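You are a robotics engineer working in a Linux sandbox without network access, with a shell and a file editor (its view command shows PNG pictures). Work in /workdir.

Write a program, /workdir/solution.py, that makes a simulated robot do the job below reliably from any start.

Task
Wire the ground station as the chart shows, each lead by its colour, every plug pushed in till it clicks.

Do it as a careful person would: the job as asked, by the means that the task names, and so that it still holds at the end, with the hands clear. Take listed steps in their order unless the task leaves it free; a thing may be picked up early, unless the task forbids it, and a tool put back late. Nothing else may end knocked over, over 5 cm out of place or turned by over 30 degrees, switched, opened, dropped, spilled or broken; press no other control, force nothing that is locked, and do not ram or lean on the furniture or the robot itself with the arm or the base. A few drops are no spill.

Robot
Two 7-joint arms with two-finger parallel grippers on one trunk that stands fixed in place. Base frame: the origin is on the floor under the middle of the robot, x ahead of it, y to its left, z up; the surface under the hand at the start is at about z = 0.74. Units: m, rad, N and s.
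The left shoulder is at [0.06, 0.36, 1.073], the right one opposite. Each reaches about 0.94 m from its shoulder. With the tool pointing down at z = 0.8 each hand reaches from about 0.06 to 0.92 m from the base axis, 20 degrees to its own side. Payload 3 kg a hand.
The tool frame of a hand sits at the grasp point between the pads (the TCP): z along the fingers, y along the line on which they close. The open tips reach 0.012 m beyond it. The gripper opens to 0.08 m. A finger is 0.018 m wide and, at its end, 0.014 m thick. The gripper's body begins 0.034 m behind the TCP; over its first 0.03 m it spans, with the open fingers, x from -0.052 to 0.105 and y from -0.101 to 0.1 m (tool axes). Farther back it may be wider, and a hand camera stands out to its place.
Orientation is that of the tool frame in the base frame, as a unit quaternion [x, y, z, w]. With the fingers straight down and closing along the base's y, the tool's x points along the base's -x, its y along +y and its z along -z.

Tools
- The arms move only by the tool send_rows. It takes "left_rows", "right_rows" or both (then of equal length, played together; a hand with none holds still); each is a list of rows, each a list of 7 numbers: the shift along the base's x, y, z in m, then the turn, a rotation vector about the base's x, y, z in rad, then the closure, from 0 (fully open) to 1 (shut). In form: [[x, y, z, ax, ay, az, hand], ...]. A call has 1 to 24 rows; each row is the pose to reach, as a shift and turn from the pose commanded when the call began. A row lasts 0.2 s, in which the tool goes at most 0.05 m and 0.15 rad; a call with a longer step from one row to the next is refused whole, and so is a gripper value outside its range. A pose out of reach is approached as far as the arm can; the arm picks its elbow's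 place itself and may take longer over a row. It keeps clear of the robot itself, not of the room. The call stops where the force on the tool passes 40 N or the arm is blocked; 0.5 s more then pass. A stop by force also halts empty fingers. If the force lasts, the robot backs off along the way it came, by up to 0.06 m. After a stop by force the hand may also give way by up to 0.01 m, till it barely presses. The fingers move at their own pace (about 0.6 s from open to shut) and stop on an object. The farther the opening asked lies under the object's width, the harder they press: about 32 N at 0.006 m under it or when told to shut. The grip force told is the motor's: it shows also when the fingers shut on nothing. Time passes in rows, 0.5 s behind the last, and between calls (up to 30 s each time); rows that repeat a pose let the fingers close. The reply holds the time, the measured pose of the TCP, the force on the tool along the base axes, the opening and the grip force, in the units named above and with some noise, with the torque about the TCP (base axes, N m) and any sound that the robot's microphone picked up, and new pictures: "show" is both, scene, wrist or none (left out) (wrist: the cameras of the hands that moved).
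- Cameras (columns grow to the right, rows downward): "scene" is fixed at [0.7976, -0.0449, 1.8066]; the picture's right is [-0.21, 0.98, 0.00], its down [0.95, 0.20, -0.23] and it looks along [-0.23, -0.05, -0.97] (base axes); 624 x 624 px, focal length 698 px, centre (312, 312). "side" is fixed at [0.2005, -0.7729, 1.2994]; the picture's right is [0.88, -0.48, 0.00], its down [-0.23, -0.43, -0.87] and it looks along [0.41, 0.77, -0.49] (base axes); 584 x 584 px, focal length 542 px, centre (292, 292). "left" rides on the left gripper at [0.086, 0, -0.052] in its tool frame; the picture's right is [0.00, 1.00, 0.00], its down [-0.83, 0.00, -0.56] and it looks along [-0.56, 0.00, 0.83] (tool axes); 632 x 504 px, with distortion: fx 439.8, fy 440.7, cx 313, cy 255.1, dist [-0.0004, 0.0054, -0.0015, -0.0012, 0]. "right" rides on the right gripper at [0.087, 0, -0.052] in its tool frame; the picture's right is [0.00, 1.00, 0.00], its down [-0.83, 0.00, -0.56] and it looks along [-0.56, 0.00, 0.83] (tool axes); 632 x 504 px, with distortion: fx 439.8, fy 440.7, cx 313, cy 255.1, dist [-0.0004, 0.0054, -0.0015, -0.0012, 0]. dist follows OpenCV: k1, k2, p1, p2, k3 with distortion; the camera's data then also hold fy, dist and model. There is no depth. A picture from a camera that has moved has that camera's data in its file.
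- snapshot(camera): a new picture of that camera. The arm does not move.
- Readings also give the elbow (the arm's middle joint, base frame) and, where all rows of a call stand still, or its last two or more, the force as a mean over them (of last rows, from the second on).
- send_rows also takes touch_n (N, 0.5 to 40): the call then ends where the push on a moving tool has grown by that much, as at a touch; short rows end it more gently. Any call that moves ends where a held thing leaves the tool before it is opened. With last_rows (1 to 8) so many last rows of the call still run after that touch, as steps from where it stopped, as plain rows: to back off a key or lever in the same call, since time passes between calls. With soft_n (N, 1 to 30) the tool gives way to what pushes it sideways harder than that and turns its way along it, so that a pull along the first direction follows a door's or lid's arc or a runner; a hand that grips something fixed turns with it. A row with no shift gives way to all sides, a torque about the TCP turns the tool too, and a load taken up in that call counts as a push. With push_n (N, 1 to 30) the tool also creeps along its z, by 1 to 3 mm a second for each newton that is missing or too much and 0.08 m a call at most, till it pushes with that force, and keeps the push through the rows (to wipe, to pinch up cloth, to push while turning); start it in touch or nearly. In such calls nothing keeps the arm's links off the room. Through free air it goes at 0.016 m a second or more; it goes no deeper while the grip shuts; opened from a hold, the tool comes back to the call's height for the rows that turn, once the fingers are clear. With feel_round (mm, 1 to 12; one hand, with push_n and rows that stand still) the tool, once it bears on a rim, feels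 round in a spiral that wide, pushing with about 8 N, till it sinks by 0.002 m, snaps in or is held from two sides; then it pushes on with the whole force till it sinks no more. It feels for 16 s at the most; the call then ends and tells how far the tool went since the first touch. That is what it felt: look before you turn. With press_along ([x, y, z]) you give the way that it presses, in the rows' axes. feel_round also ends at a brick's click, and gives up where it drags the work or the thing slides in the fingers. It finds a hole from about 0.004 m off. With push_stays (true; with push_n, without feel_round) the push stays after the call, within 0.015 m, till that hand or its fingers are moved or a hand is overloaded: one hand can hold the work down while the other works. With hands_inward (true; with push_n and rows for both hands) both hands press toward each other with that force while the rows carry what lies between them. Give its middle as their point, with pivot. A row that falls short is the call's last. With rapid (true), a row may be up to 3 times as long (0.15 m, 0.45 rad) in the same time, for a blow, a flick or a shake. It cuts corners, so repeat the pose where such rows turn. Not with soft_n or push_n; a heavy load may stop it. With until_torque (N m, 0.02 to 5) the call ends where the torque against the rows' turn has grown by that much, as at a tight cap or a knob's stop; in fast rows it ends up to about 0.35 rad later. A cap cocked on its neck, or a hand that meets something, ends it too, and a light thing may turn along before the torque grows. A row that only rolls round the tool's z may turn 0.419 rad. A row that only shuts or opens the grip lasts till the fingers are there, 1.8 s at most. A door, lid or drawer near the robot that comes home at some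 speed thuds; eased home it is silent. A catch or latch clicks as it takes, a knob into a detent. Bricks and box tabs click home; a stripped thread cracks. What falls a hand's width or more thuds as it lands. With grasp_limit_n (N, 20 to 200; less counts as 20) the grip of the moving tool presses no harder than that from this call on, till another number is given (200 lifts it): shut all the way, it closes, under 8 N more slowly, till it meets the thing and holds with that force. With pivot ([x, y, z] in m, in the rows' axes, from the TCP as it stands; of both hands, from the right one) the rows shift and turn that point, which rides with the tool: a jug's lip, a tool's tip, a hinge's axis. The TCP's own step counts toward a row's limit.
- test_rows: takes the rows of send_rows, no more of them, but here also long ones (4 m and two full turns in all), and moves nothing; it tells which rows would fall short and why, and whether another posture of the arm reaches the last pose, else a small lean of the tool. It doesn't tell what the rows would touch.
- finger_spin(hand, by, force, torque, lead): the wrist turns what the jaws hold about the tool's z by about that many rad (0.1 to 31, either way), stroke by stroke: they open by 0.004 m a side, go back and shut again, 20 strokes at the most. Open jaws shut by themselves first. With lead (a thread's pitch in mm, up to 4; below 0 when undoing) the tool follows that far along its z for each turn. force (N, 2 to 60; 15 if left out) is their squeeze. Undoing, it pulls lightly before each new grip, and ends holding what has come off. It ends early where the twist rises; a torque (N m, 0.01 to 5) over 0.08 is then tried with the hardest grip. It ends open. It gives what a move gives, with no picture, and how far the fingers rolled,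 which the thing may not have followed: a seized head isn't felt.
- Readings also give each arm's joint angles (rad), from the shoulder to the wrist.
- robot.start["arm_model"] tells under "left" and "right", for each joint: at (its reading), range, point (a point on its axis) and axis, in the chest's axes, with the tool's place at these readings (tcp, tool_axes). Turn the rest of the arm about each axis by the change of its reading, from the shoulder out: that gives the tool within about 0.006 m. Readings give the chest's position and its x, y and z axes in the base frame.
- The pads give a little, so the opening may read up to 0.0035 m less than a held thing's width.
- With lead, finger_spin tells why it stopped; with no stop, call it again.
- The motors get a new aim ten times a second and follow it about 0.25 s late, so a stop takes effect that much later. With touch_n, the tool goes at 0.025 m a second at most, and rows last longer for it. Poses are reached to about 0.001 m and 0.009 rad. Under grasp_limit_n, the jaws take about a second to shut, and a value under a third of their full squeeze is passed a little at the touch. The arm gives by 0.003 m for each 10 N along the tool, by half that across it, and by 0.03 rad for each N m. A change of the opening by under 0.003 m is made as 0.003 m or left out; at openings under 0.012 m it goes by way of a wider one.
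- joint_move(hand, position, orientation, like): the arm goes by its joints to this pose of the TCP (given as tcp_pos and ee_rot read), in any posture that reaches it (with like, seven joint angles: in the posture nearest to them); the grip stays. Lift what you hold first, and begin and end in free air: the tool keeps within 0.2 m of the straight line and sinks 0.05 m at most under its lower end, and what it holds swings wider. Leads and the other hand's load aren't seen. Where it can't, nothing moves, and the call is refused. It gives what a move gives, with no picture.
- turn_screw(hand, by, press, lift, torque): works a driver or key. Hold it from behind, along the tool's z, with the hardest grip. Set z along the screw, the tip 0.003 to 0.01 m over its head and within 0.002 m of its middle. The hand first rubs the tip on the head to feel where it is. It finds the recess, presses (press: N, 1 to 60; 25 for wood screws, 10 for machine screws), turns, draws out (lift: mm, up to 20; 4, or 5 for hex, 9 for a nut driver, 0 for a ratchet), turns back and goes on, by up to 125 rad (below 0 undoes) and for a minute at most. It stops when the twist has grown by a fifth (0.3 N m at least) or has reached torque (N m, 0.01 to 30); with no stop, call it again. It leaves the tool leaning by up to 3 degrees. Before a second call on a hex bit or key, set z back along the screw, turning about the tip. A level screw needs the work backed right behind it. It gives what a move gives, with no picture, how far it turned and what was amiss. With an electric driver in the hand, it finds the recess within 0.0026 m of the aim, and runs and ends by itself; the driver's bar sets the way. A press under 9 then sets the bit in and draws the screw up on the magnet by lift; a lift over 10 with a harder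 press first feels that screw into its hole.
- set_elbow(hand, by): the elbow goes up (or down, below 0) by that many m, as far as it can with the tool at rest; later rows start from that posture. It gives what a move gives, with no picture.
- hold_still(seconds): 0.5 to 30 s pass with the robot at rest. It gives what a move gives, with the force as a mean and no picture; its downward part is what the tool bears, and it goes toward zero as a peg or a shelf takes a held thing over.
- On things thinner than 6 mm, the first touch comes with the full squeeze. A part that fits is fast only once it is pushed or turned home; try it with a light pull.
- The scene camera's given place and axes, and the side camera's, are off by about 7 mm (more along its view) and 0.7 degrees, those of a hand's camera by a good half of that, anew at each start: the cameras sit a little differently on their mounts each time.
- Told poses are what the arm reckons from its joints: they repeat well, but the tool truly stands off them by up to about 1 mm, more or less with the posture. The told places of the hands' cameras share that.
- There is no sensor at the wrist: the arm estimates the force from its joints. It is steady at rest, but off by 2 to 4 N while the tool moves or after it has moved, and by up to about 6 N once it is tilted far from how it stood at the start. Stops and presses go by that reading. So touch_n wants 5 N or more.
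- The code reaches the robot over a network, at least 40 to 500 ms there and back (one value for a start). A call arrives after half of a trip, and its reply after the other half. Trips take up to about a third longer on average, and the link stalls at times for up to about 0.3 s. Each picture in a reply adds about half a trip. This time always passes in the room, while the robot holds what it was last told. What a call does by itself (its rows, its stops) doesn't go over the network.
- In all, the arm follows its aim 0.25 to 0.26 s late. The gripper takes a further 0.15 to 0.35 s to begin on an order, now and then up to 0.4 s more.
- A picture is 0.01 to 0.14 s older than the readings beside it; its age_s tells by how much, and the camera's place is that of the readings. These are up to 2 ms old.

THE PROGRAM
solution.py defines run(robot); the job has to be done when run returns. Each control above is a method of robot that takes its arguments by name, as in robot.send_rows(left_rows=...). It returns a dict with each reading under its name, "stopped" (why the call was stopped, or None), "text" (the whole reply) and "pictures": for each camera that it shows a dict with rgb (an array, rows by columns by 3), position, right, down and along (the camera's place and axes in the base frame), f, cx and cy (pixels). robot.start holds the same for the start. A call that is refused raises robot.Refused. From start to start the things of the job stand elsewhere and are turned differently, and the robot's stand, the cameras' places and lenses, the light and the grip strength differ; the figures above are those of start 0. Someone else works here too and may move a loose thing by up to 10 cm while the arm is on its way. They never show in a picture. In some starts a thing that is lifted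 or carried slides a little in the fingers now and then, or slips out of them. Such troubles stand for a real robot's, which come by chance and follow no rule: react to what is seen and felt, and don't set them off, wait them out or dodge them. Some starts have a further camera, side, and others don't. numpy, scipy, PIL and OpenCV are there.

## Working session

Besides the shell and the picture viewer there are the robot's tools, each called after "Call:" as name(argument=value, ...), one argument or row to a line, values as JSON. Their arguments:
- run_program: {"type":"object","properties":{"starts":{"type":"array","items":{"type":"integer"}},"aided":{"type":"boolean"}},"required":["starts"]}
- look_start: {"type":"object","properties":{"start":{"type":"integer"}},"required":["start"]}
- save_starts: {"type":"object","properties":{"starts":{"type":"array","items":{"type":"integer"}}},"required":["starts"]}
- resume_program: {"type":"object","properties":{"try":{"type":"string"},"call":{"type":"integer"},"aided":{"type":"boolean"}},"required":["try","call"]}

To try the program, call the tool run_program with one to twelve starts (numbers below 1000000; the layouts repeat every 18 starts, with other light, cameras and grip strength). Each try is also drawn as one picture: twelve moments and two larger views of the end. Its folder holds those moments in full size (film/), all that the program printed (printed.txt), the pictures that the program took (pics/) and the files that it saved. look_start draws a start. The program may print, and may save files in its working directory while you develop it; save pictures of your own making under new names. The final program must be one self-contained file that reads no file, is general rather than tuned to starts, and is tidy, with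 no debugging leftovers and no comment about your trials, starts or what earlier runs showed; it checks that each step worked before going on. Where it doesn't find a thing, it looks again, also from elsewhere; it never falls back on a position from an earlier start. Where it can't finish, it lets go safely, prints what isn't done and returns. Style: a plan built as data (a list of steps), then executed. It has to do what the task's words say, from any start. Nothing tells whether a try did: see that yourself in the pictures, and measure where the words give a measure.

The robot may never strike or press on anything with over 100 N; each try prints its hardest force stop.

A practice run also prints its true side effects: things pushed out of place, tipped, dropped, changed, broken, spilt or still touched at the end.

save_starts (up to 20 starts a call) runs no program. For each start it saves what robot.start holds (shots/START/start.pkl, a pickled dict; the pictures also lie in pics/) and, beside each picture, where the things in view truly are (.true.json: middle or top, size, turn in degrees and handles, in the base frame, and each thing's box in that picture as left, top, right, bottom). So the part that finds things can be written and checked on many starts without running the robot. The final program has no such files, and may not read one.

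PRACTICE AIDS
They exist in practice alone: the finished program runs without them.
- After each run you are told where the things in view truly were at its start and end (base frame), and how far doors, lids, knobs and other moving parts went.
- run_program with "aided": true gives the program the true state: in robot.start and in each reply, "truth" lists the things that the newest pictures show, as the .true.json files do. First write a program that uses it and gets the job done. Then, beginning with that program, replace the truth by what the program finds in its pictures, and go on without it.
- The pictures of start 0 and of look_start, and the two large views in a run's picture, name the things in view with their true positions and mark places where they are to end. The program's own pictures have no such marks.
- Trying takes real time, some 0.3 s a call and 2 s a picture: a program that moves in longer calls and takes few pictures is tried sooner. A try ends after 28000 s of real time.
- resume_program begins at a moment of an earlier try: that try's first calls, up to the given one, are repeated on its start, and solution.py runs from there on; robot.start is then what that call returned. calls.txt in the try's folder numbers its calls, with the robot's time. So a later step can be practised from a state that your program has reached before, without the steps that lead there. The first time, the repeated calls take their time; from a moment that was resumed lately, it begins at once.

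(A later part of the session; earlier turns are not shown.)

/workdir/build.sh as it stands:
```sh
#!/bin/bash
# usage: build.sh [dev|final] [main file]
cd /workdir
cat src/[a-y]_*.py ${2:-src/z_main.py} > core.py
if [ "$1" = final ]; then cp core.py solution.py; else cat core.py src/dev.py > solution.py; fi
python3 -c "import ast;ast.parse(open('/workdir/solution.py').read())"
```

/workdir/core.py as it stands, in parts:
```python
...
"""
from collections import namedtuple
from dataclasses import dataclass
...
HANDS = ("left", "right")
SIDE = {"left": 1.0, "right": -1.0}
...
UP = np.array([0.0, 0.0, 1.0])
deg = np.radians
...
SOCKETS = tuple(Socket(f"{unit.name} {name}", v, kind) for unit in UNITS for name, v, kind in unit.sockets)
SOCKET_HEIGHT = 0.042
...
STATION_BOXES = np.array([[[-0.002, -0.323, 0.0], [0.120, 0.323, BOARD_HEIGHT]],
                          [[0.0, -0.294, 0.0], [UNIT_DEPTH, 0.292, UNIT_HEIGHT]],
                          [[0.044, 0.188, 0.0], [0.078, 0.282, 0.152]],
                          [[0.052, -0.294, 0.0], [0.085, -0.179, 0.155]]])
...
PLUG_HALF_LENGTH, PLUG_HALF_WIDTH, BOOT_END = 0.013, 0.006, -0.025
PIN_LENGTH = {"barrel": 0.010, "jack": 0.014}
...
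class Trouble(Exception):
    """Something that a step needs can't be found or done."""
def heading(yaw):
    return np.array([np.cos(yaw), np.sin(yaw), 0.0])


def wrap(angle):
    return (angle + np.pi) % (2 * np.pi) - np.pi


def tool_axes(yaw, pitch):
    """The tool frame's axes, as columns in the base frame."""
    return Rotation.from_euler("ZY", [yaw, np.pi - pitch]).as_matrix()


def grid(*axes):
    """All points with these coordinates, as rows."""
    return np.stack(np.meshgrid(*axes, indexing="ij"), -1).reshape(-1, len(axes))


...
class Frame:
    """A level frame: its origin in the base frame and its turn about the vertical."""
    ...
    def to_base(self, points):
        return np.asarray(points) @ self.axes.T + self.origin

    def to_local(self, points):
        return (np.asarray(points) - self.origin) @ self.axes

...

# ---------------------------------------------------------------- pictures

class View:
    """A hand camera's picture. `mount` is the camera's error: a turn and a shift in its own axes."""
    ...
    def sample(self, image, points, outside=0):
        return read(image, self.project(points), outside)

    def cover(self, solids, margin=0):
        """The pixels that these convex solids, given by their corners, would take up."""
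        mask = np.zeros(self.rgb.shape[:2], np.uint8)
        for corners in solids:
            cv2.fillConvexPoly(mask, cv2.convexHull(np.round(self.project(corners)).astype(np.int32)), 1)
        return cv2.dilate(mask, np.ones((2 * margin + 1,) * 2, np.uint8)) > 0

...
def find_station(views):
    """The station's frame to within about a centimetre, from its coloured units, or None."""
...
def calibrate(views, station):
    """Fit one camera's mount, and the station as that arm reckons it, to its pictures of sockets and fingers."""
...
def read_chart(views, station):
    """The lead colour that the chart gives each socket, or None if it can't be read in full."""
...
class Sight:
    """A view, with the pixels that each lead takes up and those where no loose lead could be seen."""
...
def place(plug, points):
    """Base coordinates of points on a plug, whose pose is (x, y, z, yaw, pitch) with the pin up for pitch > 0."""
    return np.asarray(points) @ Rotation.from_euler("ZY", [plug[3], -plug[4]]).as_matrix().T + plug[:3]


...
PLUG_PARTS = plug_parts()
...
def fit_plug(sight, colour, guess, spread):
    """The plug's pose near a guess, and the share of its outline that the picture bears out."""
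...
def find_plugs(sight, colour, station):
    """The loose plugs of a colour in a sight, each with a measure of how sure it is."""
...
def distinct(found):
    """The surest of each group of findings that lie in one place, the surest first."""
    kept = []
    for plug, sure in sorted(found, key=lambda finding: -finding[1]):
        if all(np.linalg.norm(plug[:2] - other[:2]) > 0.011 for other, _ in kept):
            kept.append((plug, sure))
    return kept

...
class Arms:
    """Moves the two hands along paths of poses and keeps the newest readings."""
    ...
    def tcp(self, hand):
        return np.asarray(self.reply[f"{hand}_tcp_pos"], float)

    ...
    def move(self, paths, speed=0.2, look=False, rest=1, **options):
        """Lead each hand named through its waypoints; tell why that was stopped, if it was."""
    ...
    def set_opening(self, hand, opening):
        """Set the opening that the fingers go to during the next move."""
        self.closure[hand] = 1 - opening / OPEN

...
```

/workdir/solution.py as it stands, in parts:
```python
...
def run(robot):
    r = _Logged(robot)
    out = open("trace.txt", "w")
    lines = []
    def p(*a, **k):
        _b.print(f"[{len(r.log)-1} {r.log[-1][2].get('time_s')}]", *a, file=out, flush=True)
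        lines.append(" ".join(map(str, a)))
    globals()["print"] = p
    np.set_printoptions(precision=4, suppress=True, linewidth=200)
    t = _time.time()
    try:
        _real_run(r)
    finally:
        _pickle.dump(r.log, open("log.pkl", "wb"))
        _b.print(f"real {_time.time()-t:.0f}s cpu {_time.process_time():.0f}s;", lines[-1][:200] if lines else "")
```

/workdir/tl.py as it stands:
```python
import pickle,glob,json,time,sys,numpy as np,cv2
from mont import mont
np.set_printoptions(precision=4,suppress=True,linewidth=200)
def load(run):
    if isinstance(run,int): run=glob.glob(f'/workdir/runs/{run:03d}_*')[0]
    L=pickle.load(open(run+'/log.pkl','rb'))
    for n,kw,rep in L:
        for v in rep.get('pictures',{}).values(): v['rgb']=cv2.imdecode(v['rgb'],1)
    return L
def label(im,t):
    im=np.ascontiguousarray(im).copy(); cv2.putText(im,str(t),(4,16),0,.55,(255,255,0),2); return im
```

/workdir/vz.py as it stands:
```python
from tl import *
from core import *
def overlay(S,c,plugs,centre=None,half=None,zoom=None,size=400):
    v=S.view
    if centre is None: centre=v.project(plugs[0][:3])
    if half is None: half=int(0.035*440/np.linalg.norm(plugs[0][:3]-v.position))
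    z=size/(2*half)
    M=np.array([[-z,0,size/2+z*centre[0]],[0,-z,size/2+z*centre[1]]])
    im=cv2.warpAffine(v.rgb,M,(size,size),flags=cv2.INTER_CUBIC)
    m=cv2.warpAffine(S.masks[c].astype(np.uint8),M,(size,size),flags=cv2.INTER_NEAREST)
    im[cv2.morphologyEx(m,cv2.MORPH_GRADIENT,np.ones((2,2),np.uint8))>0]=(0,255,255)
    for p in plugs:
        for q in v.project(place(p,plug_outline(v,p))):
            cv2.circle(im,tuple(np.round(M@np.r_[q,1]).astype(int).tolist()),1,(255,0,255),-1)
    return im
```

```bash
cd /workdir && cat >> src/e_leads.py <<'E'


class Scene:
    """What several sights show of the leads. Where they differ, the first is believed."""

    def __init__(self, sights, station):
        self.sights, self.station = sights, station

    def plugs(self, colour):
        return distinct([finding for sight in self.sights for finding in find_plugs(sight, colour, self.station)])

    def tail(self, colour, plug):
        """The cable behind a plug, for as far as it can be followed, as poses that face the plug."""
        images = [(sight.view, sight.evidence(colour), sight.hidden) for sight in self.sights[::-1]]
        stride, bends = 0.008, grid(np.linspace(-0.3, 0.3, 9), np.linspace(-0.16, 0.16, 9))
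        poses = [np.array([*place(plug, [BOOT_END, 0, 0])[:2], self.station.origin[2] + 0.003, plug[3], 0.0])]
        while len(poses) < 20:
            yaws = poses[-1][3] + bends[:, :1] + bends[:, 1:] * np.arange(8)
            ways = np.stack([np.cos(yaws), np.sin(yaws), 0 * yaws], -1)
            line = poses[-1][:3] - stride / 2 * np.cumsum(ways, axis=1)
            points = line + np.array([-0.0012, 0, 0.0012])[:, None, None, None] * np.cross(UP, ways)
            support = np.zeros(points.shape[:-1])
            for view, evidence, hidden in images:
                support = np.where(view.sample(hidden, points, outside=1) > 0, support, view.sample(evidence, points))
            score = support.mean(axis=0) @ np.linspace(1.5, 0.5, 8) / 8 - np.abs(bends) @ [0.3, 0.6]
            best = score.argmax()
            if score[best] < -0.15:
                break
            poses.append(np.array([*line[best, 1], yaws[best, 2], 0.0]))
        return poses[1:]

    def clutter(self, colour, plug, tail):
        """A test that tells of points whether every sight has a lead there, other than this plug and its tail."""
        stretch = grid([-0.006, 0.010], [-0.003, 0.003], [-0.002, 0.005])
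        own = [place(plug, 1.1 * part) for part in PLUG_PARTS] + [place(pose, stretch) for pose in tail]
        images = []
        for sight in self.sights:
            others = sight.leads & ~(sight.view.cover(own, margin=3) & sight.masks[colour])
            others = cv2.morphologyEx(others.astype(np.uint8), cv2.MORPH_OPEN, np.ones((2, 2), np.uint8))
            images.append((sight.view, np.where(sight.hidden, 0.5, cv2.dilate(others, np.ones((3, 3), np.uint8)))
                           .astype(np.float32)))

        def taken(points):
            seen = np.array([view.sample(image, points, outside=0.5) for view, image in images])
            return (seen.min(axis=0) > 0.45) & (seen.max(axis=0) > 0.55)

        return taken
E
cat > src/g_grips.py <<'E'


# ---------------------------------------------------------------- reach, room and grips

def box_skin(low, high, spacing=0.006):
    """Points all over a box's surface."""
    points = grid(*[np.linspace(a, b, int(np.ceil((b - a) / spacing)) + 1) for a, b in zip(low, high)])
    return points[(np.isclose(points, low) | np.isclose(points, high)).any(axis=1)]


# The hand in its tool frame: the nearly shut fingers and their roots, the body, the flange and the camera.
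HAND_SKIN = np.vstack([box_skin([-0.009, -0.030, -0.008], [0.009, 0.030, 0.012]),
                       box_skin([-0.011, -0.046, -0.036], [0.011, 0.046, -0.016]),
                       box_skin([-0.022, -0.101, -0.050], [0.022, 0.101, -0.035]),
                       box_skin([-0.032, -0.104, -0.100], [0.032, 0.104, -0.050]),
                       box_skin([-0.052, -0.045, -0.130], [0.045, 0.045, -0.056], 0.009),
                       box_skin([0.062, -0.022, -0.085], [0.106, 0.022, -0.034])])
FINGER_TIP = 0.012
GRIP_OPENING = 0.024
SHOULDERS = {hand: np.array([0.06, 0.36 * SIDE[hand], 1.073]) for hand in HANDS}
LONGEST_STRETCH = 0.70

# `offset` is how far behind the middle of the plug's body the lead is held. A direct grip can go on to the socket.
Grip = namedtuple("Grip", "cost hand pose opening offset direct")


def stretch(hand, pose):
    """How far the wrist has to be from the shoulder for a pose; infinite if the hand can't be turned so."""
    wrist = pose[:3] - 0.207 * tool_axes(*pose[3:])[:, 2] - SHOULDERS[hand]
    twist = SIDE[hand] * (pose[3] - np.arctan2(wrist[1], wrist[0]))
    if not deg(-195) < twist < deg(105) or SIDE[hand] * pose[1] < -0.22:
        return np.inf
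    return np.hypot(np.hypot(*wrist[:2]) - 0.088, wrist[2])


def strain(hand, pose):
    """A cost for the stretch that a pose takes; infinite if it is out of reach."""
    length = stretch(hand, pose)
    return np.inf if length > LONGEST_STRETCH else 3 * max(length - 0.6, 0) + max(0.1 - SIDE[hand] * pose[1], 0)


def clearance(station, boxes, pose):
    """The gap between the hand and the nearest of these boxes."""
    points = station.to_local(HAND_SKIN @ tool_axes(*pose[3:]).T + pose[:3])
    points = points[points[:, 0] > boxes[:, 0, 0].min() - 0.01, None]
    return np.maximum(boxes[:, 0] - points, points - boxes[:, 1]).max(axis=2).min(initial=0.01)


def obstacles(filled):
    """The station's boxes, with those of the plugs that stand in these sockets."""
    return np.array([*STATION_BOXES, *[[[BOOT_END - PLUG_HALF_LENGTH - 0.004, socket.v - 0.007, 0.0],
                                        [0.0, socket.v + 0.007, SOCKET_HEIGHT + PLUG_HALF_WIDTH]] for socket in filled]])


def seat(station, socket, depth=0.0):
    """A plug's pose on a socket's axis: home, or this far short of that."""
    return station.pose(-PLUG_HALF_LENGTH - depth, socket.v, SOCKET_HEIGHT)


def grip_poses(station, plug, tail):
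    """Ways to take a lead by a plug or its tail, as (cost, offset, hand pose, opening, whether it faces the pin)."""
    places = [(cost, offset, np.array([*place(plug, [-offset, 0, 0]), plug[3], 0.0]), ((0.0025, 0.0), (0.0055, 0.3)))
              for offset, cost in ((0.002, 0.0), (0.007, 0.2), (0.011, 0.6))]
    places += [(2.6 + 0.08 * index, 0.033 + 0.008 * index, tail[index], ((0.0006, 0.0),))
               for index in range(1, len(tail) - 1)]
    for cost, offset, spot, heights in places:
        for (tip, tip_cost), (skew, opening), pitch, flip in itertools.product(
                heights, ((0, GRIP_OPENING), (18, 0.029), (-18, 0.029)), (3, 11), (0, np.pi)):
            z = station.origin[2] + tip + FINGER_TIP * np.cos(deg(pitch)) + 0.009 * np.sin(deg(pitch))
            pose = np.array([*spot[:2], z, wrap(spot[3] + deg(skew) + flip), deg(pitch)])
            on_plug = offset < PLUG_HALF_LENGTH
            yield (cost + tip_cost + 0.04 * abs(skew) + 0.04 * (pitch - 3), offset, pose,
                   opening if on_plug else opening - 0.008, on_plug and not flip)


def crowding(taken, station, pose, opening):
    """A cost for other cables that would lie between the fingers, or under them."""
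    floor, half = station.origin[2], opening / 2
    tip = pose[2] - FINGER_TIP - floor
    frame = Frame(np.array([*pose[:2], floor]), pose[3])
    along, heights = np.linspace(-0.011, 0.011, 8), np.append(tip + 0.003, np.arange(0.012, 0.044, 0.004))
    between = grid(along, np.linspace(-half - 0.001, half + 0.001, 10), heights).reshape(80, -1, 3)
    under = grid(along, np.outer([-1, 1], half + np.linspace(0.002, 0.015, 5)).ravel(), [max(tip + 0.002, 0.0028)])
    return (30 * taken(frame.to_base(between)).any(axis=1).mean()
            + (40 if tip < 0.004 else 6) * taken(frame.to_base(under)).mean())
E
cat > src/p_job.py <<'E'


# ---------------------------------------------------------------- the job

class Job:
    """The robot at the station, with what it has learnt and done so far."""

    CARRY_HEIGHT = 0.072    # of a carried plug, above the ones already in
    STAND_OFF = 0.045       # of a plug from its seat, where it is measured in the fingers
    PUSH = 24.0

    def __init__(self, robot):
        self.arms = Arms(robot)
        self.station = {}
        self.wiring = {}
        self.filled = set()
        self.failed_grips = []
        self.shifts = 0

    # ---- getting to know the station

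    def look_both(self, poses):
        """Both hands' views from these poses."""
        self.arms.move({hand: [poses[hand]] for hand in HANDS}, look=True)
        return {hand: self.arms.view(hand) for hand in HANDS}

    def mirrored(self, u, v, w, yaw=0, pitch=0, shift=0.0):
        """A pose for each hand, on its own side of the station; angles in degrees."""
        return {hand: self.station[hand].pose(u, shift + v * SIDE[hand], w, deg(yaw) * SIDE[hand], deg(pitch))
                for hand in HANDS}

    def locate_station(self):
        for x, y, pitch in ((0.50, 0.20, -3), (0.45, 0.17, 12), (0.45, 0.28, -15), (0.55, 0.30, 10)):
            views = self.look_both({hand: np.array([x, y * SIDE[hand], 1.08, 0, deg(pitch)]) for hand in HANDS})
            if station := find_station(list(views.values())):
                self.station = {hand: station for hand in HANDS}
                return
        raise Trouble("the station wasn't found")

    def calibrate_cameras(self):
        views, fits = [], dict.fromkeys(HANDS)
        for places in (((-0.12, 0.16, 0.30, 0, 28), (-0.10, 0.16, 0.17, -28, 18), (-0.10, 0.17, 0.17, 28, 18),
                        (-0.07, 0.20, 0.14, 0, 10)),
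                       ((-0.08, 0.17, 0.14, 0, 10, -0.09), (-0.08, 0.17, 0.14, 0, 10, 0.09))):
            views += [self.look_both(self.mirrored(*where)) for where in places]
            fits = {hand: fits[hand] or calibrate([pair[hand] for pair in views], self.station[hand]) for hand in HANDS}
            if all(fits.values()):
                for hand in HANDS:
                    self.arms.mount[hand], self.station[hand] = fits[hand]
                return
        raise Trouble("the sockets weren't seen well enough")

    def study_chart(self):
        views = []
        for where in ((-0.12, 0.16, 0.31, 0, 34), (-0.10, 0.18, 0.28, -15, 38), (-0.08, 0.16, 0.30, 0, 36, 0.08),
                      (-0.08, 0.16, 0.30, 0, 36, -0.08)):
            views += self.look_both(self.mirrored(*where)).values()
            if wiring := read_chart(views, self.station["left"]):
                self.wiring = wiring
                return
        raise Trouble("the chart couldn't be read")

    # ---- finding a plug

    def post(self, hand):
        """The pose from which a hand overlooks its half of the table."""
        return self.mirrored(-0.165, 0.21, 0.36, 0, -22)[hand]

    def sight(self, hand):
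        return Sight(self.arms.view(hand), self.station[hand])

    def survey(self, colour):
        """The table from above and the loose plugs of a colour, from more places if one of them is missing."""
        wanted = sum(wire == colour and socket not in self.filled for socket, wire in self.wiring.items())
        sights = []
        for hand in HANDS:
            self.arms.set_opening(hand, GRIP_OPENING)
        for poses in ({hand: self.post(hand) for hand in HANDS}, self.mirrored(-0.12, 0.38, 0.30, 0, -18),
                      self.mirrored(-0.13, 0.19, 0.24, 0, -18, 0.12), self.mirrored(-0.13, 0.19, 0.24, 0, -18, -0.12)):
            sights += [Sight(view, self.station[hand]) for hand, view in self.look_both(poses).items()]
            scene = Scene(sights, self.station["left"])
            plugs = [plug for plug, _ in scene.plugs(colour)[:wanted]]
            if len(plugs) == wanted:
                break
        if not plugs:
            raise Trouble(f"no loose {colour} plug was found")
        return scene, plugs

    def plug_for(self, socket, plugs):
        """Of a lead's loose plugs, the one that goes to this socket without crossing the other."""
        mate = self.mate(socket)
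        station = self.station["left"]
        return max(plugs, key=lambda plug: station.to_local(plug[:3])[1] * np.sign(socket.v - mate.v))

    def mate(self, socket):
        """The socket that takes the other end of the same lead."""
        return next(other for other, colour in self.wiring.items() if colour == self.wiring[socket] and other != socket)

    def look_closely(self, scene, colour, plug, hand):
        """The scene with a close view of a plug added, and the plug in it; None if it has gone."""
        station, boxes = self.station[hand], obstacles(self.filled)
        middle = place(plug, [-0.012, 0, 0])
        poses = [np.array([*(middle - 0.013 * heading(yaw))[:2], station.origin[2] + height, yaw, deg(3)])
                 for turn in deg([0, 180, 30, -30, 150, -150, 60, -60, 90, -90]) for height in (0.085, 0.125)
                 for yaw in [wrap(plug[3] + turn)]]
        pose = next((pose for pose in poses if strain(hand, pose) < np.inf and clearance(station, boxes, pose) > 0.008),
                    None)
        if pose is None:
            return scene, plug
        idle = HANDS[hand == "left"]
        over = np.array([*pose[:2], station.origin[2] + 0.17, *pose[3:]])
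        self.arms.move({hand: [over, pose], idle: [self.mirrored(-0.2, 0.42, 0.36, 0, -10)[idle]]}, look=True)
        sight = self.sight(hand)
        near = [found for found, _ in find_plugs(sight, colour, station)
                if np.linalg.norm(found[:2] - plug[:2]) < 0.012]
        return (Scene([sight, *scene.sights], station), near[0]) if near else None

    # ---- taking hold

    def can_seat(self, hand, socket, pitch=deg(3)):
        """The cost of a hand's reaching a socket; infinite if it can't."""
        return strain(hand, seat(self.station[hand], socket) + [0, 0, 0.009, 0, pitch])

    def choose_grip(self, scene, socket, plug, hands):
        """The best grip on a plug or its tail for one of these hands."""
        colour, boxes = self.wiring[socket], obstacles(self.filled)
        tail = scene.tail(colour, plug)
        taken = scene.clutter(colour, plug, tail)
        options = []
        for hand in hands:
            for cost, offset, pose, opening, facing in grip_poses(self.station[hand], plug, tail):
                if SIDE[hand] * pose[3] > deg(150):
                    pose[3] -= SIDE[hand] * 2 * np.pi
                seating = self.can_seat(hand, socket, pose[4]) if facing else np.inf
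                cost += strain(hand, pose) + 0.15 * abs(pose[3])
                cost += seating if seating < np.inf else 2.0 + self.shifts
                cost += 2.0 * sum(np.linalg.norm(pose[:3] - failed[:3]) < 0.012 for failed in self.failed_grips)
                options.append(Grip(cost, hand, pose, opening, offset, seating < np.inf))
        best = Grip(np.inf, *[None] * 5)
        for grip in sorted(options, key=lambda grip: grip.cost):
            if grip.cost >= best.cost:
                break
            station = self.station[grip.hand]
            cost = grip.cost + crowding(taken, station, grip.pose, grip.opening)
            if cost < best.cost and clearance(station, boxes, grip.pose) > 0.003:
                best = grip._replace(cost=cost)
        if best.hand is None:
            raise Trouble(f"the {colour} plug can't be got at")
        return best, taken

    def take(self, grip):
        """Come down on a grip and shut the fingers; tell whether they hold something of the right thickness."""
        arms, hand = self.arms, grip.hand
        arms.set_opening(hand, grip.opening)
        height = max(arms.pose[hand][2] - grip.pose[2], 0.06)
        if arms.move({hand: [raised(grip.pose, height), raised(grip.pose, 0.022)]}, speed=0.12):
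            return False
        if np.linalg.norm(arms.tcp(hand) - arms.pose[hand][:3]) > 0.004:
            return False
        if arms.move({hand: [grip.pose]}, speed=0.025, touch_n=7) and arms.tcp(hand)[2] > grip.pose[2] + 0.003:
            return False
        arms.grip(hand, 0.0)
        low, high = (0.0095, 0.0132) if grip.offset < PLUG_HALF_LENGTH else (0.001, 0.005)
        return low < arms.opening(hand) < high

    def let_go(self, hand, opening=GRIP_OPENING):
        """Open the fingers and take the hand up and back to its post."""
        arms = self.arms
        arms.grip(hand, opening)
        pose = arms.pose[hand]
        over = raised(pose, max(self.station[hand].origin[2] + 0.17 - pose[2], 0))
        arms.move({hand: [raised(pose, 0.012), over, self.post(hand)]})

    # ---- moving a plug to where it can be taken

    def free_spot(self, socket, plug, grip, taken):
        """The hand pose that lays a held plug where it has room, facing the station."""
        hand, station, boxes = grip.hand, self.station[grip.hand], obstacles(self.filled)
        rigid = grip.offset < 0.06
        u, v, _ = station.to_local(plug[:3])
        options = []
        turns = wrap(station.yaw + deg(np.array([-20, 0, 20])) - plug[3]) if rigid else [0.0]
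        for turn, spot in itertools.product(turns, grid(np.arange(-0.24, -0.08, 0.02), np.arange(-0.44, 0.45, 0.02))):
            goal = np.array([*station.to_base([*spot, PLUG_HALF_WIDTH]), plug[3] + turn, 0.0])
            pose = grip.pose.copy()
            pose[:2] = goal[:2] + Frame(np.zeros(3), turn).to_base(grip.pose[:3] - plug[:3])[:2]
            pose[3] += turn
            regrip = np.array([*goal[:2], goal[2] + 0.009, wrap(goal[3]), deg(3)])
            way = goal[:3] - plug[:3]
            cost = (strain(hand, pose) + min(strain(other, regrip) + self.can_seat(other, socket) for other in HANDS)
                    + 8 * np.linalg.norm(way) + 0.5 * abs(turn) + 2 * abs(spot[1] - socket.v)
                    + 60 * max(0.04 - np.linalg.norm(way), 0))
            if not rigid:
                cost += 30 * abs(way @ np.cross(UP, heading(plug[3]))) + 60 * max(way @ heading(plug[3]) + 0.04, 0)
            if self.mate(socket) in self.filled:
                cost += 100 * max(np.linalg.norm(place(goal, [BOOT_END, 0, 0])
                                                 - place(seat(station, self.mate(socket)), [BOOT_END, 0, 0])) - 0.3, 0)
            options.append((cost, pose, goal, regrip))
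        best = (np.inf, None)
        around = grid(np.linspace(-0.03, 0.03, 16), np.linspace(-0.036, 0.036, 25), [-0.002])
        for cost, pose, goal, regrip in sorted(options, key=lambda option: option[0]):
            if cost >= best[0]:
                break
            cost += 30 * taken(place(goal, around)).mean()
            if cost < best[0] and min(clearance(station, boxes, pose), clearance(station, boxes, regrip)) > 0.008:
                best = (cost, pose)
        return best[1]

    def shift(self, socket, plug, grip, taken):
        """Draw a held plug out from where it lies and lay it down in the open."""
        arms, hand = self.arms, grip.hand
        self.shifts += 1
        goal = self.free_spot(socket, plug, grip, taken)
        if goal is None:
            return
        start = arms.pose[hand]
        back = start.copy()
        back[:3] -= np.clip((start[:3] - goal[:3]) @ heading(plug[3]), 0, 0.04) * heading(plug[3])
        lift = 0.02 if grip.offset < 0.06 else 0.006
        if not arms.move({hand: [raised(back, 0.004), raised(back, lift), raised(goal, lift), raised(goal, 0.008)]},
                         speed=0.08):
            arms.move({hand: [raised(goal, 0.001)]}, speed=0.025, touch_n=7)

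    # ---- seating a plug

    def measure_held(self, hand, colour, grip):
        """The pose of the plug in the fingers, or None if it isn't there."""
        arms = self.arms
        sight = self.sight(hand)
        pitch = arms.pose[hand][4] - grip.pose[4]
        drop = grip.pose[2] - self.station[hand].origin[2] - PLUG_HALF_WIDTH
        expected = np.array([*place(np.array([*arms.tcp(hand), arms.pose[hand][3], pitch]), [grip.offset, 0, -drop]),
                             arms.pose[hand][3], pitch])
        spread = np.array([0.003, 0.003, 0.002, 0.04, 0.08])
        plug, seen = fit_plug(sight, colour, expected, spread)
        if seen < 0.7:
            guesses = [expected + [along, 0, up, 0, deg(tilt)] for along, up, tilt in
                       grid([-0.006, 0, 0.006], [-0.004, 0.002], [-20, 0, 20])]
            plug, seen = max([(plug, seen)] + [fit_plug(sight, colour, guess, 2 * spread) for guess in guesses],
                             key=lambda fit: fit[1])
        return plug if seen > 0.45 else None

    def insert(self, socket, grip):
        """Carry a held plug to its socket and push it home; tell whether it clicked in."""
        arms, hand, colour = self.arms, grip.hand, self.wiring[socket]
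        station = self.station[hand]
        start = arms.pose[hand]
        ready = seat(station, socket, self.STAND_OFF)
        ready[:3] += (start[2] - station.origin[2] - PLUG_HALF_WIDTH) * UP - grip.offset * heading(station.yaw)
        ready[4] = start[4]
        path = [raised(start, self.CARRY_HEIGHT - PLUG_HALF_WIDTH), raised(ready, self.CARRY_HEIGHT - SOCKET_HEIGHT), ready]
        if arms.move({hand: path}, speed=0.12, look=True, rest=2):
            return False
        plug = self.measure_held(hand, colour, grip)
        if plug is None:
            return False
        home = hand_pose_for(arms, hand, plug, seat(station, socket))
        if clearance(station, obstacles(self.filled), home) < 0.0:
            return False
        way, pin = heading(station.yaw), PIN_LENGTH[socket.kind]
        arms.move({hand: [ahead(home, -pin - 0.012), ahead(home, -pin - 0.003)]}, speed=0.05)
        arms.sounds.clear()
        arms.move({hand: [arms.pose[hand]]}, rest=3, push_n=self.PUSH, feel_round=4, press_along=list(map(float, way)))
        short = (home[:3] - arms.tcp(hand)) @ way
        return short < 0.003 and any("snap" in sound or "click" in sound for sound in arms.sounds)

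    def put_back(self, socket, grip):
        """Lay down a plug that didn't go in, in front of its socket."""
        arms, hand = self.arms, grip.hand
        station = self.station[hand]
        if arms.opening(hand) < 0.002:
            return
        u, v, w = station.to_local(arms.pose[hand][:3])
        back = station.pose(min(u, -0.12), v, max(w, 0.04), 0, grip.pose[4])
        arms.move({hand: [ahead(arms.pose[hand], -0.02), back]}, speed=0.06)
        arms.move({hand: [np.array([*back[:2], grip.pose[2] + 0.002, *back[3:]])]}, speed=0.025, touch_n=7)

    def wire(self, socket):
        """Bring the plug that the chart asks for into a socket."""
        colour = self.wiring[socket]
        self.failed_grips, self.shifts = [], 0
        for _ in range(7):
            scene, plugs = self.survey(colour)
            plug = self.plug_for(socket, plugs)
            grip, _ = self.choose_grip(scene, socket, plug, HANDS)
            hand = grip.hand
            if closer := self.look_closely(scene, colour, plug, hand):
                scene, plug = closer
                grip, taken = self.choose_grip(scene, socket, plug, [hand])
                if not self.take(grip):
                    self.failed_grips.append(grip.pose)
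                elif not grip.direct:
                    self.shift(socket, plug, grip, taken)
                elif self.insert(socket, grip):
                    self.filled.add(socket)
                else:
                    self.put_back(socket, grip)
            self.let_go(hand)
            if socket in self.filled:
                return
        raise Trouble(f"the {colour} plug didn't go into {socket.name}")


def raised(pose, height):
    return pose + [0, 0, height, 0, 0]


def ahead(pose, distance):
    return pose + [*(distance * heading(pose[3])), 0, 0]


def hand_pose_for(arms, hand, plug, goal):
    """The hand pose that brings a held plug to a level goal. A slight tilt is left as it is, with the pin's tip on line."""
    pitch = -np.sign(plug[4]) * max(abs(plug[4]) - deg(2), 0)
    pose = arms.pose[hand] + [0, 0, 0, wrap(goal[3] - arms.pose[hand][3]), pitch]
    tip = [PLUG_HALF_LENGTH + 0.012, 0, 0]
    held = (place(plug, tip) - arms.tcp(hand)) @ tool_axes(*arms.pose[hand][3:])
    pose[:3] = place(goal, tip) - tool_axes(*pose[3:]) @ held
    return pose
E
cat > src/z_main.py <<'E'


def run(robot):
    job = Job(robot)
    job.locate_station()
    job.calibrate_cameras()
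    job.study_chart()
    for index in (1, 2, 9, 7, 4, 8, 6, 3, 0, 5):
        try:
            job.wire(SOCKETS[index])
        except Trouble as trouble:
            print("Not done:", trouble)
    print("filled", len(job.filled))
E
sed -i 's/^from collections import namedtuple/import itertools\nfrom collections import namedtuple/' src/a_base.py
cat > src/dev.py <<'E'



import pickle as _pickle, time as _time, builtins as _b, traceback as _tb
_real_run = run
class _Logged:
    def __init__(s, robot):
        s._r = robot; s.start = robot.start; s.Refused = robot.Refused
        s.log = [("start", {}, s.pack(robot.start))]
    def pack(s, rep):
        rep = dict(rep)
        if "pictures" in rep:
            rep["pictures"] = {c: {**v, "rgb": cv2.imencode(".png", np.asarray(v["rgb"]))[1]} for c, v in rep["pictures"].items()}
        return rep
    def __getattr__(s, name):
        f = getattr(s._r, name)
        def call(**kw):
            rep = f(**kw)
            s.log.append((name, kw, s.pack(rep)))
            if rep.get("stopped") or rep.get("heard"):
                print("   <", str(rep.get("stopped"))[:150], rep.get("heard"))
            for h in HANDS:
                if np.linalg.norm(rep.get(h + "_force", 0)) > 12: print("   F", h, rep[h + "_force"])
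            return rep
        return call
_events = []
def _fmt(job, x):
    st = job.station.get("left")
    if isinstance(x, Socket): return f"#{SOCKETS.index(x)}{job.wiring.get(x, '')}"
    if isinstance(x, Grip): return f"G({x.cost:.1f} {x.hand} {_fmt(job, x.pose)} off{x.offset*1000:.0f} {'D' if x.direct else 'shift'})"
    if isinstance(x, np.ndarray) and x.shape == (5,):
        l = st.to_local(x[:3]) * 1000
        return f"[{l[0]:.1f} {l[1]:.1f} {l[2]:.1f} {np.degrees(x[3]):.0f}° {np.degrees(x[4]):.1f}°]"
    if isinstance(x, (tuple, list, set)): return "(" + " ".join(filter(None, (_fmt(job, y) for y in x))) + ")"
    if isinstance(x, Scene) or callable(x): return ""
    if isinstance(x, float): return f"{x:.4f}"
    return str(x)
def _wrap(name, r):
    f = getattr(Job, name)
    def g(job, *a, **k):
        c0 = len(r.log)
        if name == "wire": print("WIRE", _fmt(job, a))
        out = f(job, *a, **k)
        if name != "wire":
            print(" ", name, "" if name in ("choose_grip", "look_closely", "take", "insert", "free_spot", "shift", "measure_held") else _fmt(job, a), "->", _fmt(job, out))
        plain = lambda xs: [tuple(x) if isinstance(x, (Grip, Socket)) else x for x in xs if not (isinstance(x, Scene) or callable(x))]
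        _events.append((name, c0, len(r.log), plain(a), plain(out if type(out) is tuple else [out]),
                        {h: (job.arms.mount[h], job.station[h].origin, job.station[h].yaw) for h in job.station}, [SOCKETS.index(s) for s in job.filled]))
        return out
    setattr(Job, name, g)
def run(robot):
    r = _Logged(robot)
    out = open("trace.txt", "w")
    lines = []
    def p(*a, **k):
        _b.print(f"[{len(r.log)-1} {r.log[-1][2].get('time_s')}]", *a, file=out, flush=True)
        lines.append(" ".join(map(str, a)))
    globals()["print"] = p
    np.set_printoptions(precision=4, suppress=True, linewidth=200)
    for name in _TRACED:
        if hasattr(Job, name): _wrap(name, r)
    t = _time.time()
    try:
        _real_run(r)
    except BaseException:
        p(_tb.format_exc()); raise
    finally:
        _pickle.dump(r.log, open("log.pkl", "wb")); _pickle.dump(_events, open("events.pkl", "wb"))
        _b.print(f"real {_time.time()-t:.0f}s cpu {_time.process_time():.0f}s;", lines[-1][:200] if lines else "")
_TRACED = "wire survey choose_grip look_closely take free_spot shift measure_held insert put_back push_home inspect".split()
E
./build.sh dev && cat > t4.py <<'E'
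from vz import *
import core
D=pickle.load(open('cal.pkl','rb'))
class R: pass
for s in [1,2,4,9,15,17]:
    L=load(f'runs/005_start{s}')
    r=R(); r.start=L[0][2]; job=Job(r)
    job.station={h:D[s,h][1] for h in HANDS}; job.wiring=dict(zip(SOCKETS,[dict(r='red',y='yellow',g='green',w='white',b='blue')[c] for c in 'ryygwrgbwb']))
    scene=Scene([Sight(View(L[2][2],h,D[s,h][0]),D[s,h][1]) for h in HANDS],job.station['left'])
    for so in SOCKETS:
        c=job.wiring[so]; P=[p for p,_ in scene.plugs(c)[:2]]
        t0=time.time(); p=job.plug_for(so,P)
        try: g,taken=job.choose_grip(scene,so,p,HANDS)
        except Trouble as e: print(s,c,e); continue
        t1=time.time()
        f=None if g.direct else job.free_spot(so,p,g,taken)
        st=job.station['left']
        print(s,c,st.to_local(p[:3])[:2].round(3),round(np.degrees(p[3])),len(scene.tail(c,p)),'|',round(g.cost,1),g.hand,round(g.offset,3),np.degrees(g.pose[3:]).round(),round(g.pose[2]-.752,4),g.direct,None if f is None else (st.to_local(f[:3])[:2].round(3),np.degrees(f[3]).round()),round(t1-t0,1),round(time.time()-t1,1))
E
python3 t4.py
```

```text
1 red [-0.087  0.301] 12 19 | 0.0 left 0.002 [12.  3.] 0.003 True None 0.0 0.0
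1 yellow [-0.037  0.17 ] -19 19 | 1.3 left 0.002 [-1. 11.] 0.007 True None 0.1 0.0
1 yellow [-0.08  0.09] -16 19 | 0.0 left 0.002 [-16.   3.] 0.003 True None 0.0 0.0
1 green [-0.025 -0.288] -6 19 | 1.7 left 0.011 [-6. 11.] 0.007 True None 0.1 0.0
1 white [-0.109 -0.109] -8 19 | 1.0 left 0.002 [-8.  3.] 0.006 True None 0.0 0.0
1 red [-0.068  0.212] 11 19 | 0.9 left 0.002 [11.  3.] 0.006 True None 0.0 0.0
1 green [-0.037 -0.376] -4 19 | 0.3 right 0.007 [-4.  3.] 0.0025 True None 0.0 0.0
1 blue [-0.05  -0.067] 15 19 | 0.7 left 0.007 [15. 11.] 0.004 True None 0.0 0.0
1 white [-0.123 -0.195] -14 19 | 3.7 right 0.002 [-14.   3.] 0.0055 True None 0.1 0.0
1 blue [-0.028 -0.155] 14 19 | 1.6 right 0.007 [-4. 11.] 0.0066 True None 0.1 0.0
2 red [-0.048  0.318] -33 19 | 0.1 left 0.002 [-33.   3.] 0.0032 True None 0.1 0.0
2 yellow [-0.1    0.183] -35 19 | 0.1 left 0.002 [-35.   3.] 0.0032 True None 0.0 0.0
2 yellow [-0.172  0.1  ] -39 19 | 0.1 left 0.002 [-39.   3.] 0.0032 True None 0.0 0.0
2 green [-0.156 -0.181] 24 19 | 5.0 right 0.065 [29.  3.] 0.001 False (array([-0.298, -0.247]), np.float64(29.0)) 0.1 0.1
2 white [-0.03  -0.091] -5 19 | 1.0 right 0.007 [-5. 11.] 0.007 True None 0.1 0.0
2 red [-0.097  0.242] -33 19 | 0.4 left 0.007 [-33.   3.] 0.0032 True None 0.0 0.0
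2 green [-0.118 -0.263] 24 19 | 0.1 right 0.002 [24.  3.] 0.0029 True None 0.0 0.0
2 blue [-0.03  0.08] -24 19 | 1.7 right 0.007 [-6. 11.] 0.007 True None 0.1 0.0
2 white [-0.038 -0.181] -5 19 | 0.6 right 0.002 [-5. 11.] 0.007 True None 0.0 0.0
2 blue [-0.064 -0.004] -24 19 | 0.5 right 0.002 [-24.  11.] 0.004 True None 0.0 0.0
4 red [0.029 0.346] 25 19 | 5.5 left 0.121 [25.  3.] 0.0009 False (array([-0.21 ,  0.229]), np.float64(25.0)) 0.2 0.1
4 yellow [-0.069  0.18 ] -28 19 | 0.6 left 0.007 [-28.  11.] 0.0038 True None 0.0 0.0
4 yellow [-0.112  0.101] -28 19 | 0.1 left 0.002 [-28.   3.] 0.0028 True None 0.0 0.0
4 green [-0.064 -0.239] -2 19 | 0.2 left 0.002 [-2.  3.] 0.0028 True None 0.0 0.0
4 white [-0.127 -0.095] -17 19 | 0.1 left 0.002 [-17.   3.] 0.0028 True None 0.0 0.0
4 red [0.029 0.346] 25 19 | 5.5 left 0.121 [25.  3.] 0.0009 False (array([-0.21 ,  0.229]), np.float64(25.0)) 0.1 0.1
4 green [-0.067 -0.329] -1 19 | 0.1 right 0.002 [-1.  3.] 0.0026 True None 0.0 0.0
4 blue [-0.039  0.044] 4 19 | 0.8 left 0.002 [ 4. 11.] 0.0068 True None 0.1 0.0
4 white [-0.15 -0.17] -23 19 | 0.1 right 0.002 [-23.   3.] 0.0026 True None 0.0 0.0
4 blue [-0.035 -0.046] -3 19 | 0.8 right 0.002 [-3. 11.] 0.0067 True None 0.0 0.0
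9 red [-0.004  0.359] -30 19 | 0.3 left 0.007 [-30.   3.] 0.0027 True None 0.0 0.0
9 yellow [-0.137  0.222] 36 19 | 0.1 left 0.002 [36.  3.] 0.0027 True None 0.0 0.0
9 yellow [-0.084  0.149] 35 19 | 0.3 left 0.007 [35.  3.] 0.0027 True None 0.0 0.0
9 green [-0.106 -0.3  ] -28 19 | 0.5 right 0.002 [-28.   3.] 0.0026 True None 0.0 0.0
9 white [-0.093 -0.01 ] 1 19 | 0.1 left 0.002 [1. 3.] 0.0027 True None 0.0 0.0
9 red [-0.049  0.281] -30 19 | 0.8 left 0.002 [-30.  11.] 0.0068 True None 0.0 0.0
9 green [-0.149 -0.379] -28 19 | 0.1 right 0.002 [-28.   3.] 0.0026 True None 0.0 0.0
9 blue [-0.113  0.026] 18 19 | 0.3 right 0.002 [18.  3.] 0.0026 True None 0.0 0.0
9 white [-0.092 -0.101] 1 19 | 0.1 right 0.002 [1. 3.] 0.0026 True None 0.0 0.0
9 blue [-0.087 -0.058] 14 19 | 0.1 right 0.002 [14.  3.] 0.0026 True None 0.0 0.0
15 red the red plug can't be got at
15 yellow [-0.047  0.219] -10 19 | 0.5 left 0.007 [-10.  11.] 0.0037 True None 0.0 0.0
15 yellow [-0.065  0.13 ] -11 19 | 0.0 left 0.002 [-11.   3.] 0.0026 True None 0.0 0.0
15 green [-0.161 -0.25 ] 24 19 | 0.4 right 0.002 [24.  3.] 0.0021 True None 0.0 0.0
15 white [-0.062 -0.005] -7 19 | 0.2 left 0.002 [-7.  3.] 0.0026 True None 0.0 0.0
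15 red the red plug can't be got at
15 green [-0.124 -0.332] 24 19 | 0.1 right 0.002 [24.  3.] 0.0021 True None 0.0 0.0
15 blue [-0.081  0.041] -2 19 | 0.2 right 0.002 [-2.  3.] 0.0021 True None 0.0 0.0
15 white [-0.075 -0.093] -7 19 | 0.0 right 0.002 [-7.  3.] 0.0021 True None 0.0 0.0
15 blue [-0.08  -0.049] -2 19 | 0.1 right 0.002 [-2.  3.] 0.0021 True None 0.0 0.0
17 red [-0.082  0.317] 39 19 | 1.0 left 0.011 [39. 11.] 0.0035 True None 0.0 0.0
17 yellow [-0.127  0.187] 30 19 | 5.6 left 0.121 [30.  3.] 0.0005 False (array([-0.283,  0.117]), np.float64(30.0)) 0.1 0.1
17 yellow [-0.078  0.112] 28 19 | 0.2 left 0.002 [28.  3.] 0.0024 True None 0.0 0.0
17 green [-0.08 -0.28] 3 19 | 0.1 right 0.002 [3. 3.] 0.0033 True None 0.0 0.0
17 white [-0.047 -0.125] -25 19 | 1.1 right 0.002 [-7. 11.] 0.0043 True None 0.1 0.0
17 red [-0.026  0.247] 38 19 | 5.5 left 0.081 [38. 11.] 0.0016 False (array([-0.163,  0.189]), np.float64(38.0)) 0.2 0.1
17 green [-0.076 -0.37 ] 3 19 | 0.0 right 0.002 [3. 3.] 0.0033 True None 0.0 0.0
17 blue [-0.111 -0.001] -12 19 | 0.0 right 0.002 [-12.   3.] 0.0033 True None 0.0 0.0
17 white [-0.085 -0.207] -25 19 | 0.1 right 0.002 [-25.   3.] 0.0033 True None 0.0 0.0
17 blue [-0.132 -0.089] -14 19 | 0.5 right 0.007 [-14.   3.] 0.0063 True None 0.0 0.0
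```

Call:
run_program(
  starts=[3,0],
  aided=true,
)

```text
start 3: the program ran to its end; ended at 806 s after 321 calls; force stops 1, the hardest at 40 N; side effects: none; picture: runs/006_start3/film.png
truly, at the start (base frame, m): yellow lead middle [0.47, 0.215, 0.743]; yellow plug middle [0.604, 0.18, 0.746], turned -123.0 degrees; yellow plug middle [0.554, 0.105, 0.746], turned -123.0 degrees; green lead middle [0.555, -0.385, 0.743]; green plug middle [0.629, -0.271, 0.746], turned -52.0 degrees; green plug middle [0.685, -0.342, 0.746], turned -52.0 degrees; white lead middle [0.549, -0.158, 0.743]; white plug middle [0.681, -0.115, 0.746], turned -91.0 degrees; white plug middle [0.679, -0.205, 0.746], turned -91.0 degrees; red lead middle [0.536, 0.359, 0.743]; red plug middle [0.673, 0.369, 0.746], turned -105.0 degrees; red plug middle [0.649, 0.282, 0.746], turned -105.0 degrees; blue lead middle [0.542, -0.019, 0.743]; blue plug middle [0.668, 0.035, 0.746], turned -86.0 degrees; blue plug middle [0.674, -0.055, 0.746], turned -86.0 degrees
truly, at the end (base frame, m): yellow lead middle [0.602, 0.161, 0.76]; yellow plug middle [0.728, 0.219, 0.782], turned -90.0 degrees; yellow plug middle [0.728, 0.147, 0.782], turned -90.0 degrees; green lead middle [0.555, -0.385, 0.743]; green plug middle [0.629, -0.271, 0.746], turned -52.0 degrees; green plug middle [0.685, -0.342, 0.746], turned -52.0 degrees; white lead middle [0.536, -0.075, 0.743]; white plug middle [0.624, 0.042, 0.746], turned -87.0 degrees; white plug middle [0.681, -0.204, 0.746], turned -119.0 degrees; red lead middle [0.574, 0.15, 0.752]; red plug middle [0.726, 0.271, 0.782], turned -90.0 degrees; red plug middle [0.629, -0.022, 0.746], turned -120.0 degrees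; blue lead middle [0.601, -0.19, 0.759]; blue plug middle [0.724, -0.129, 0.783], turned -91.0 degrees; blue plug middle [0.726, -0.254, 0.782], turned -89.0 degrees
real 737s cpu 47s; filled 5

start 0: the program ran to its end; ended at 821 s after 274 calls; force stops 2, the hardest at 62 N; side effects: none; picture: runs/006_start0/film.png
truly, at the start (base frame, m): yellow lead middle [0.43, 0.052, 0.742]; yellow plug middle [0.567, 0.075, 0.746], turned -99.0 degrees; yellow plug middle [0.552, -0.013, 0.746], turned -99.0 degrees; green lead middle [0.496, -0.379, 0.744]; green plug middle [0.595, -0.285, 0.746], turned -66.0 degrees; green plug middle [0.632, -0.368, 0.746], turned -66.0 degrees; white lead middle [0.525, -0.306, 0.743]; white plug middle [0.603, -0.185, 0.746], turned -53.0 degrees; white plug middle [0.661, -0.275, 0.746], turned -58.0 degrees; red lead middle [0.576, 0.157, 0.743]; red plug middle [0.697, 0.201, 0.746], turned -81.0 degrees; red plug middle [0.711, 0.112, 0.746], turned -81.0 degrees; blue lead middle [0.541, -0.202, 0.744]; blue plug middle [0.658, -0.123, 0.746], turned -76.0 degrees; blue plug middle [0.672, -0.217, 0.746], turned -69.0 degrees
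truly, at the end (base frame, m): yellow lead middle [0.605, 0.092, 0.77]; yellow plug middle [0.725, 0.169, 0.782], turned -89.0 degrees; yellow plug middle [0.725, 0.097, 0.782], turned -90.0 degrees; green lead middle [0.647, -0.11, 0.771]; green plug middle [0.725, 0.044, 0.783], turned -88.0 degrees; green plug middle [0.725, -0.127, 0.783], turned -90.0 degrees; white lead middle [0.512, -0.14, 0.744]; white plug middle [0.627, -0.009, 0.746], turned -47.0 degrees; white plug middle [0.628, -0.25, 0.747], turned -113.0 degrees; red lead middle [0.621, 0.079, 0.761]; red plug middle [0.726, 0.221, 0.782], turned -90.0 degrees; red plug middle [0.725, -0.075, 0.783], turned -90.0 degrees; blue lead middle [0.614, -0.213, 0.76]; blue plug middle [0.726, -0.179, 0.782], turned -90.0 degrees; blue plug middle [0.724, -0.303, 0.782], turned -93.0 degrees
real 922s cpu 38s; filled 8
```

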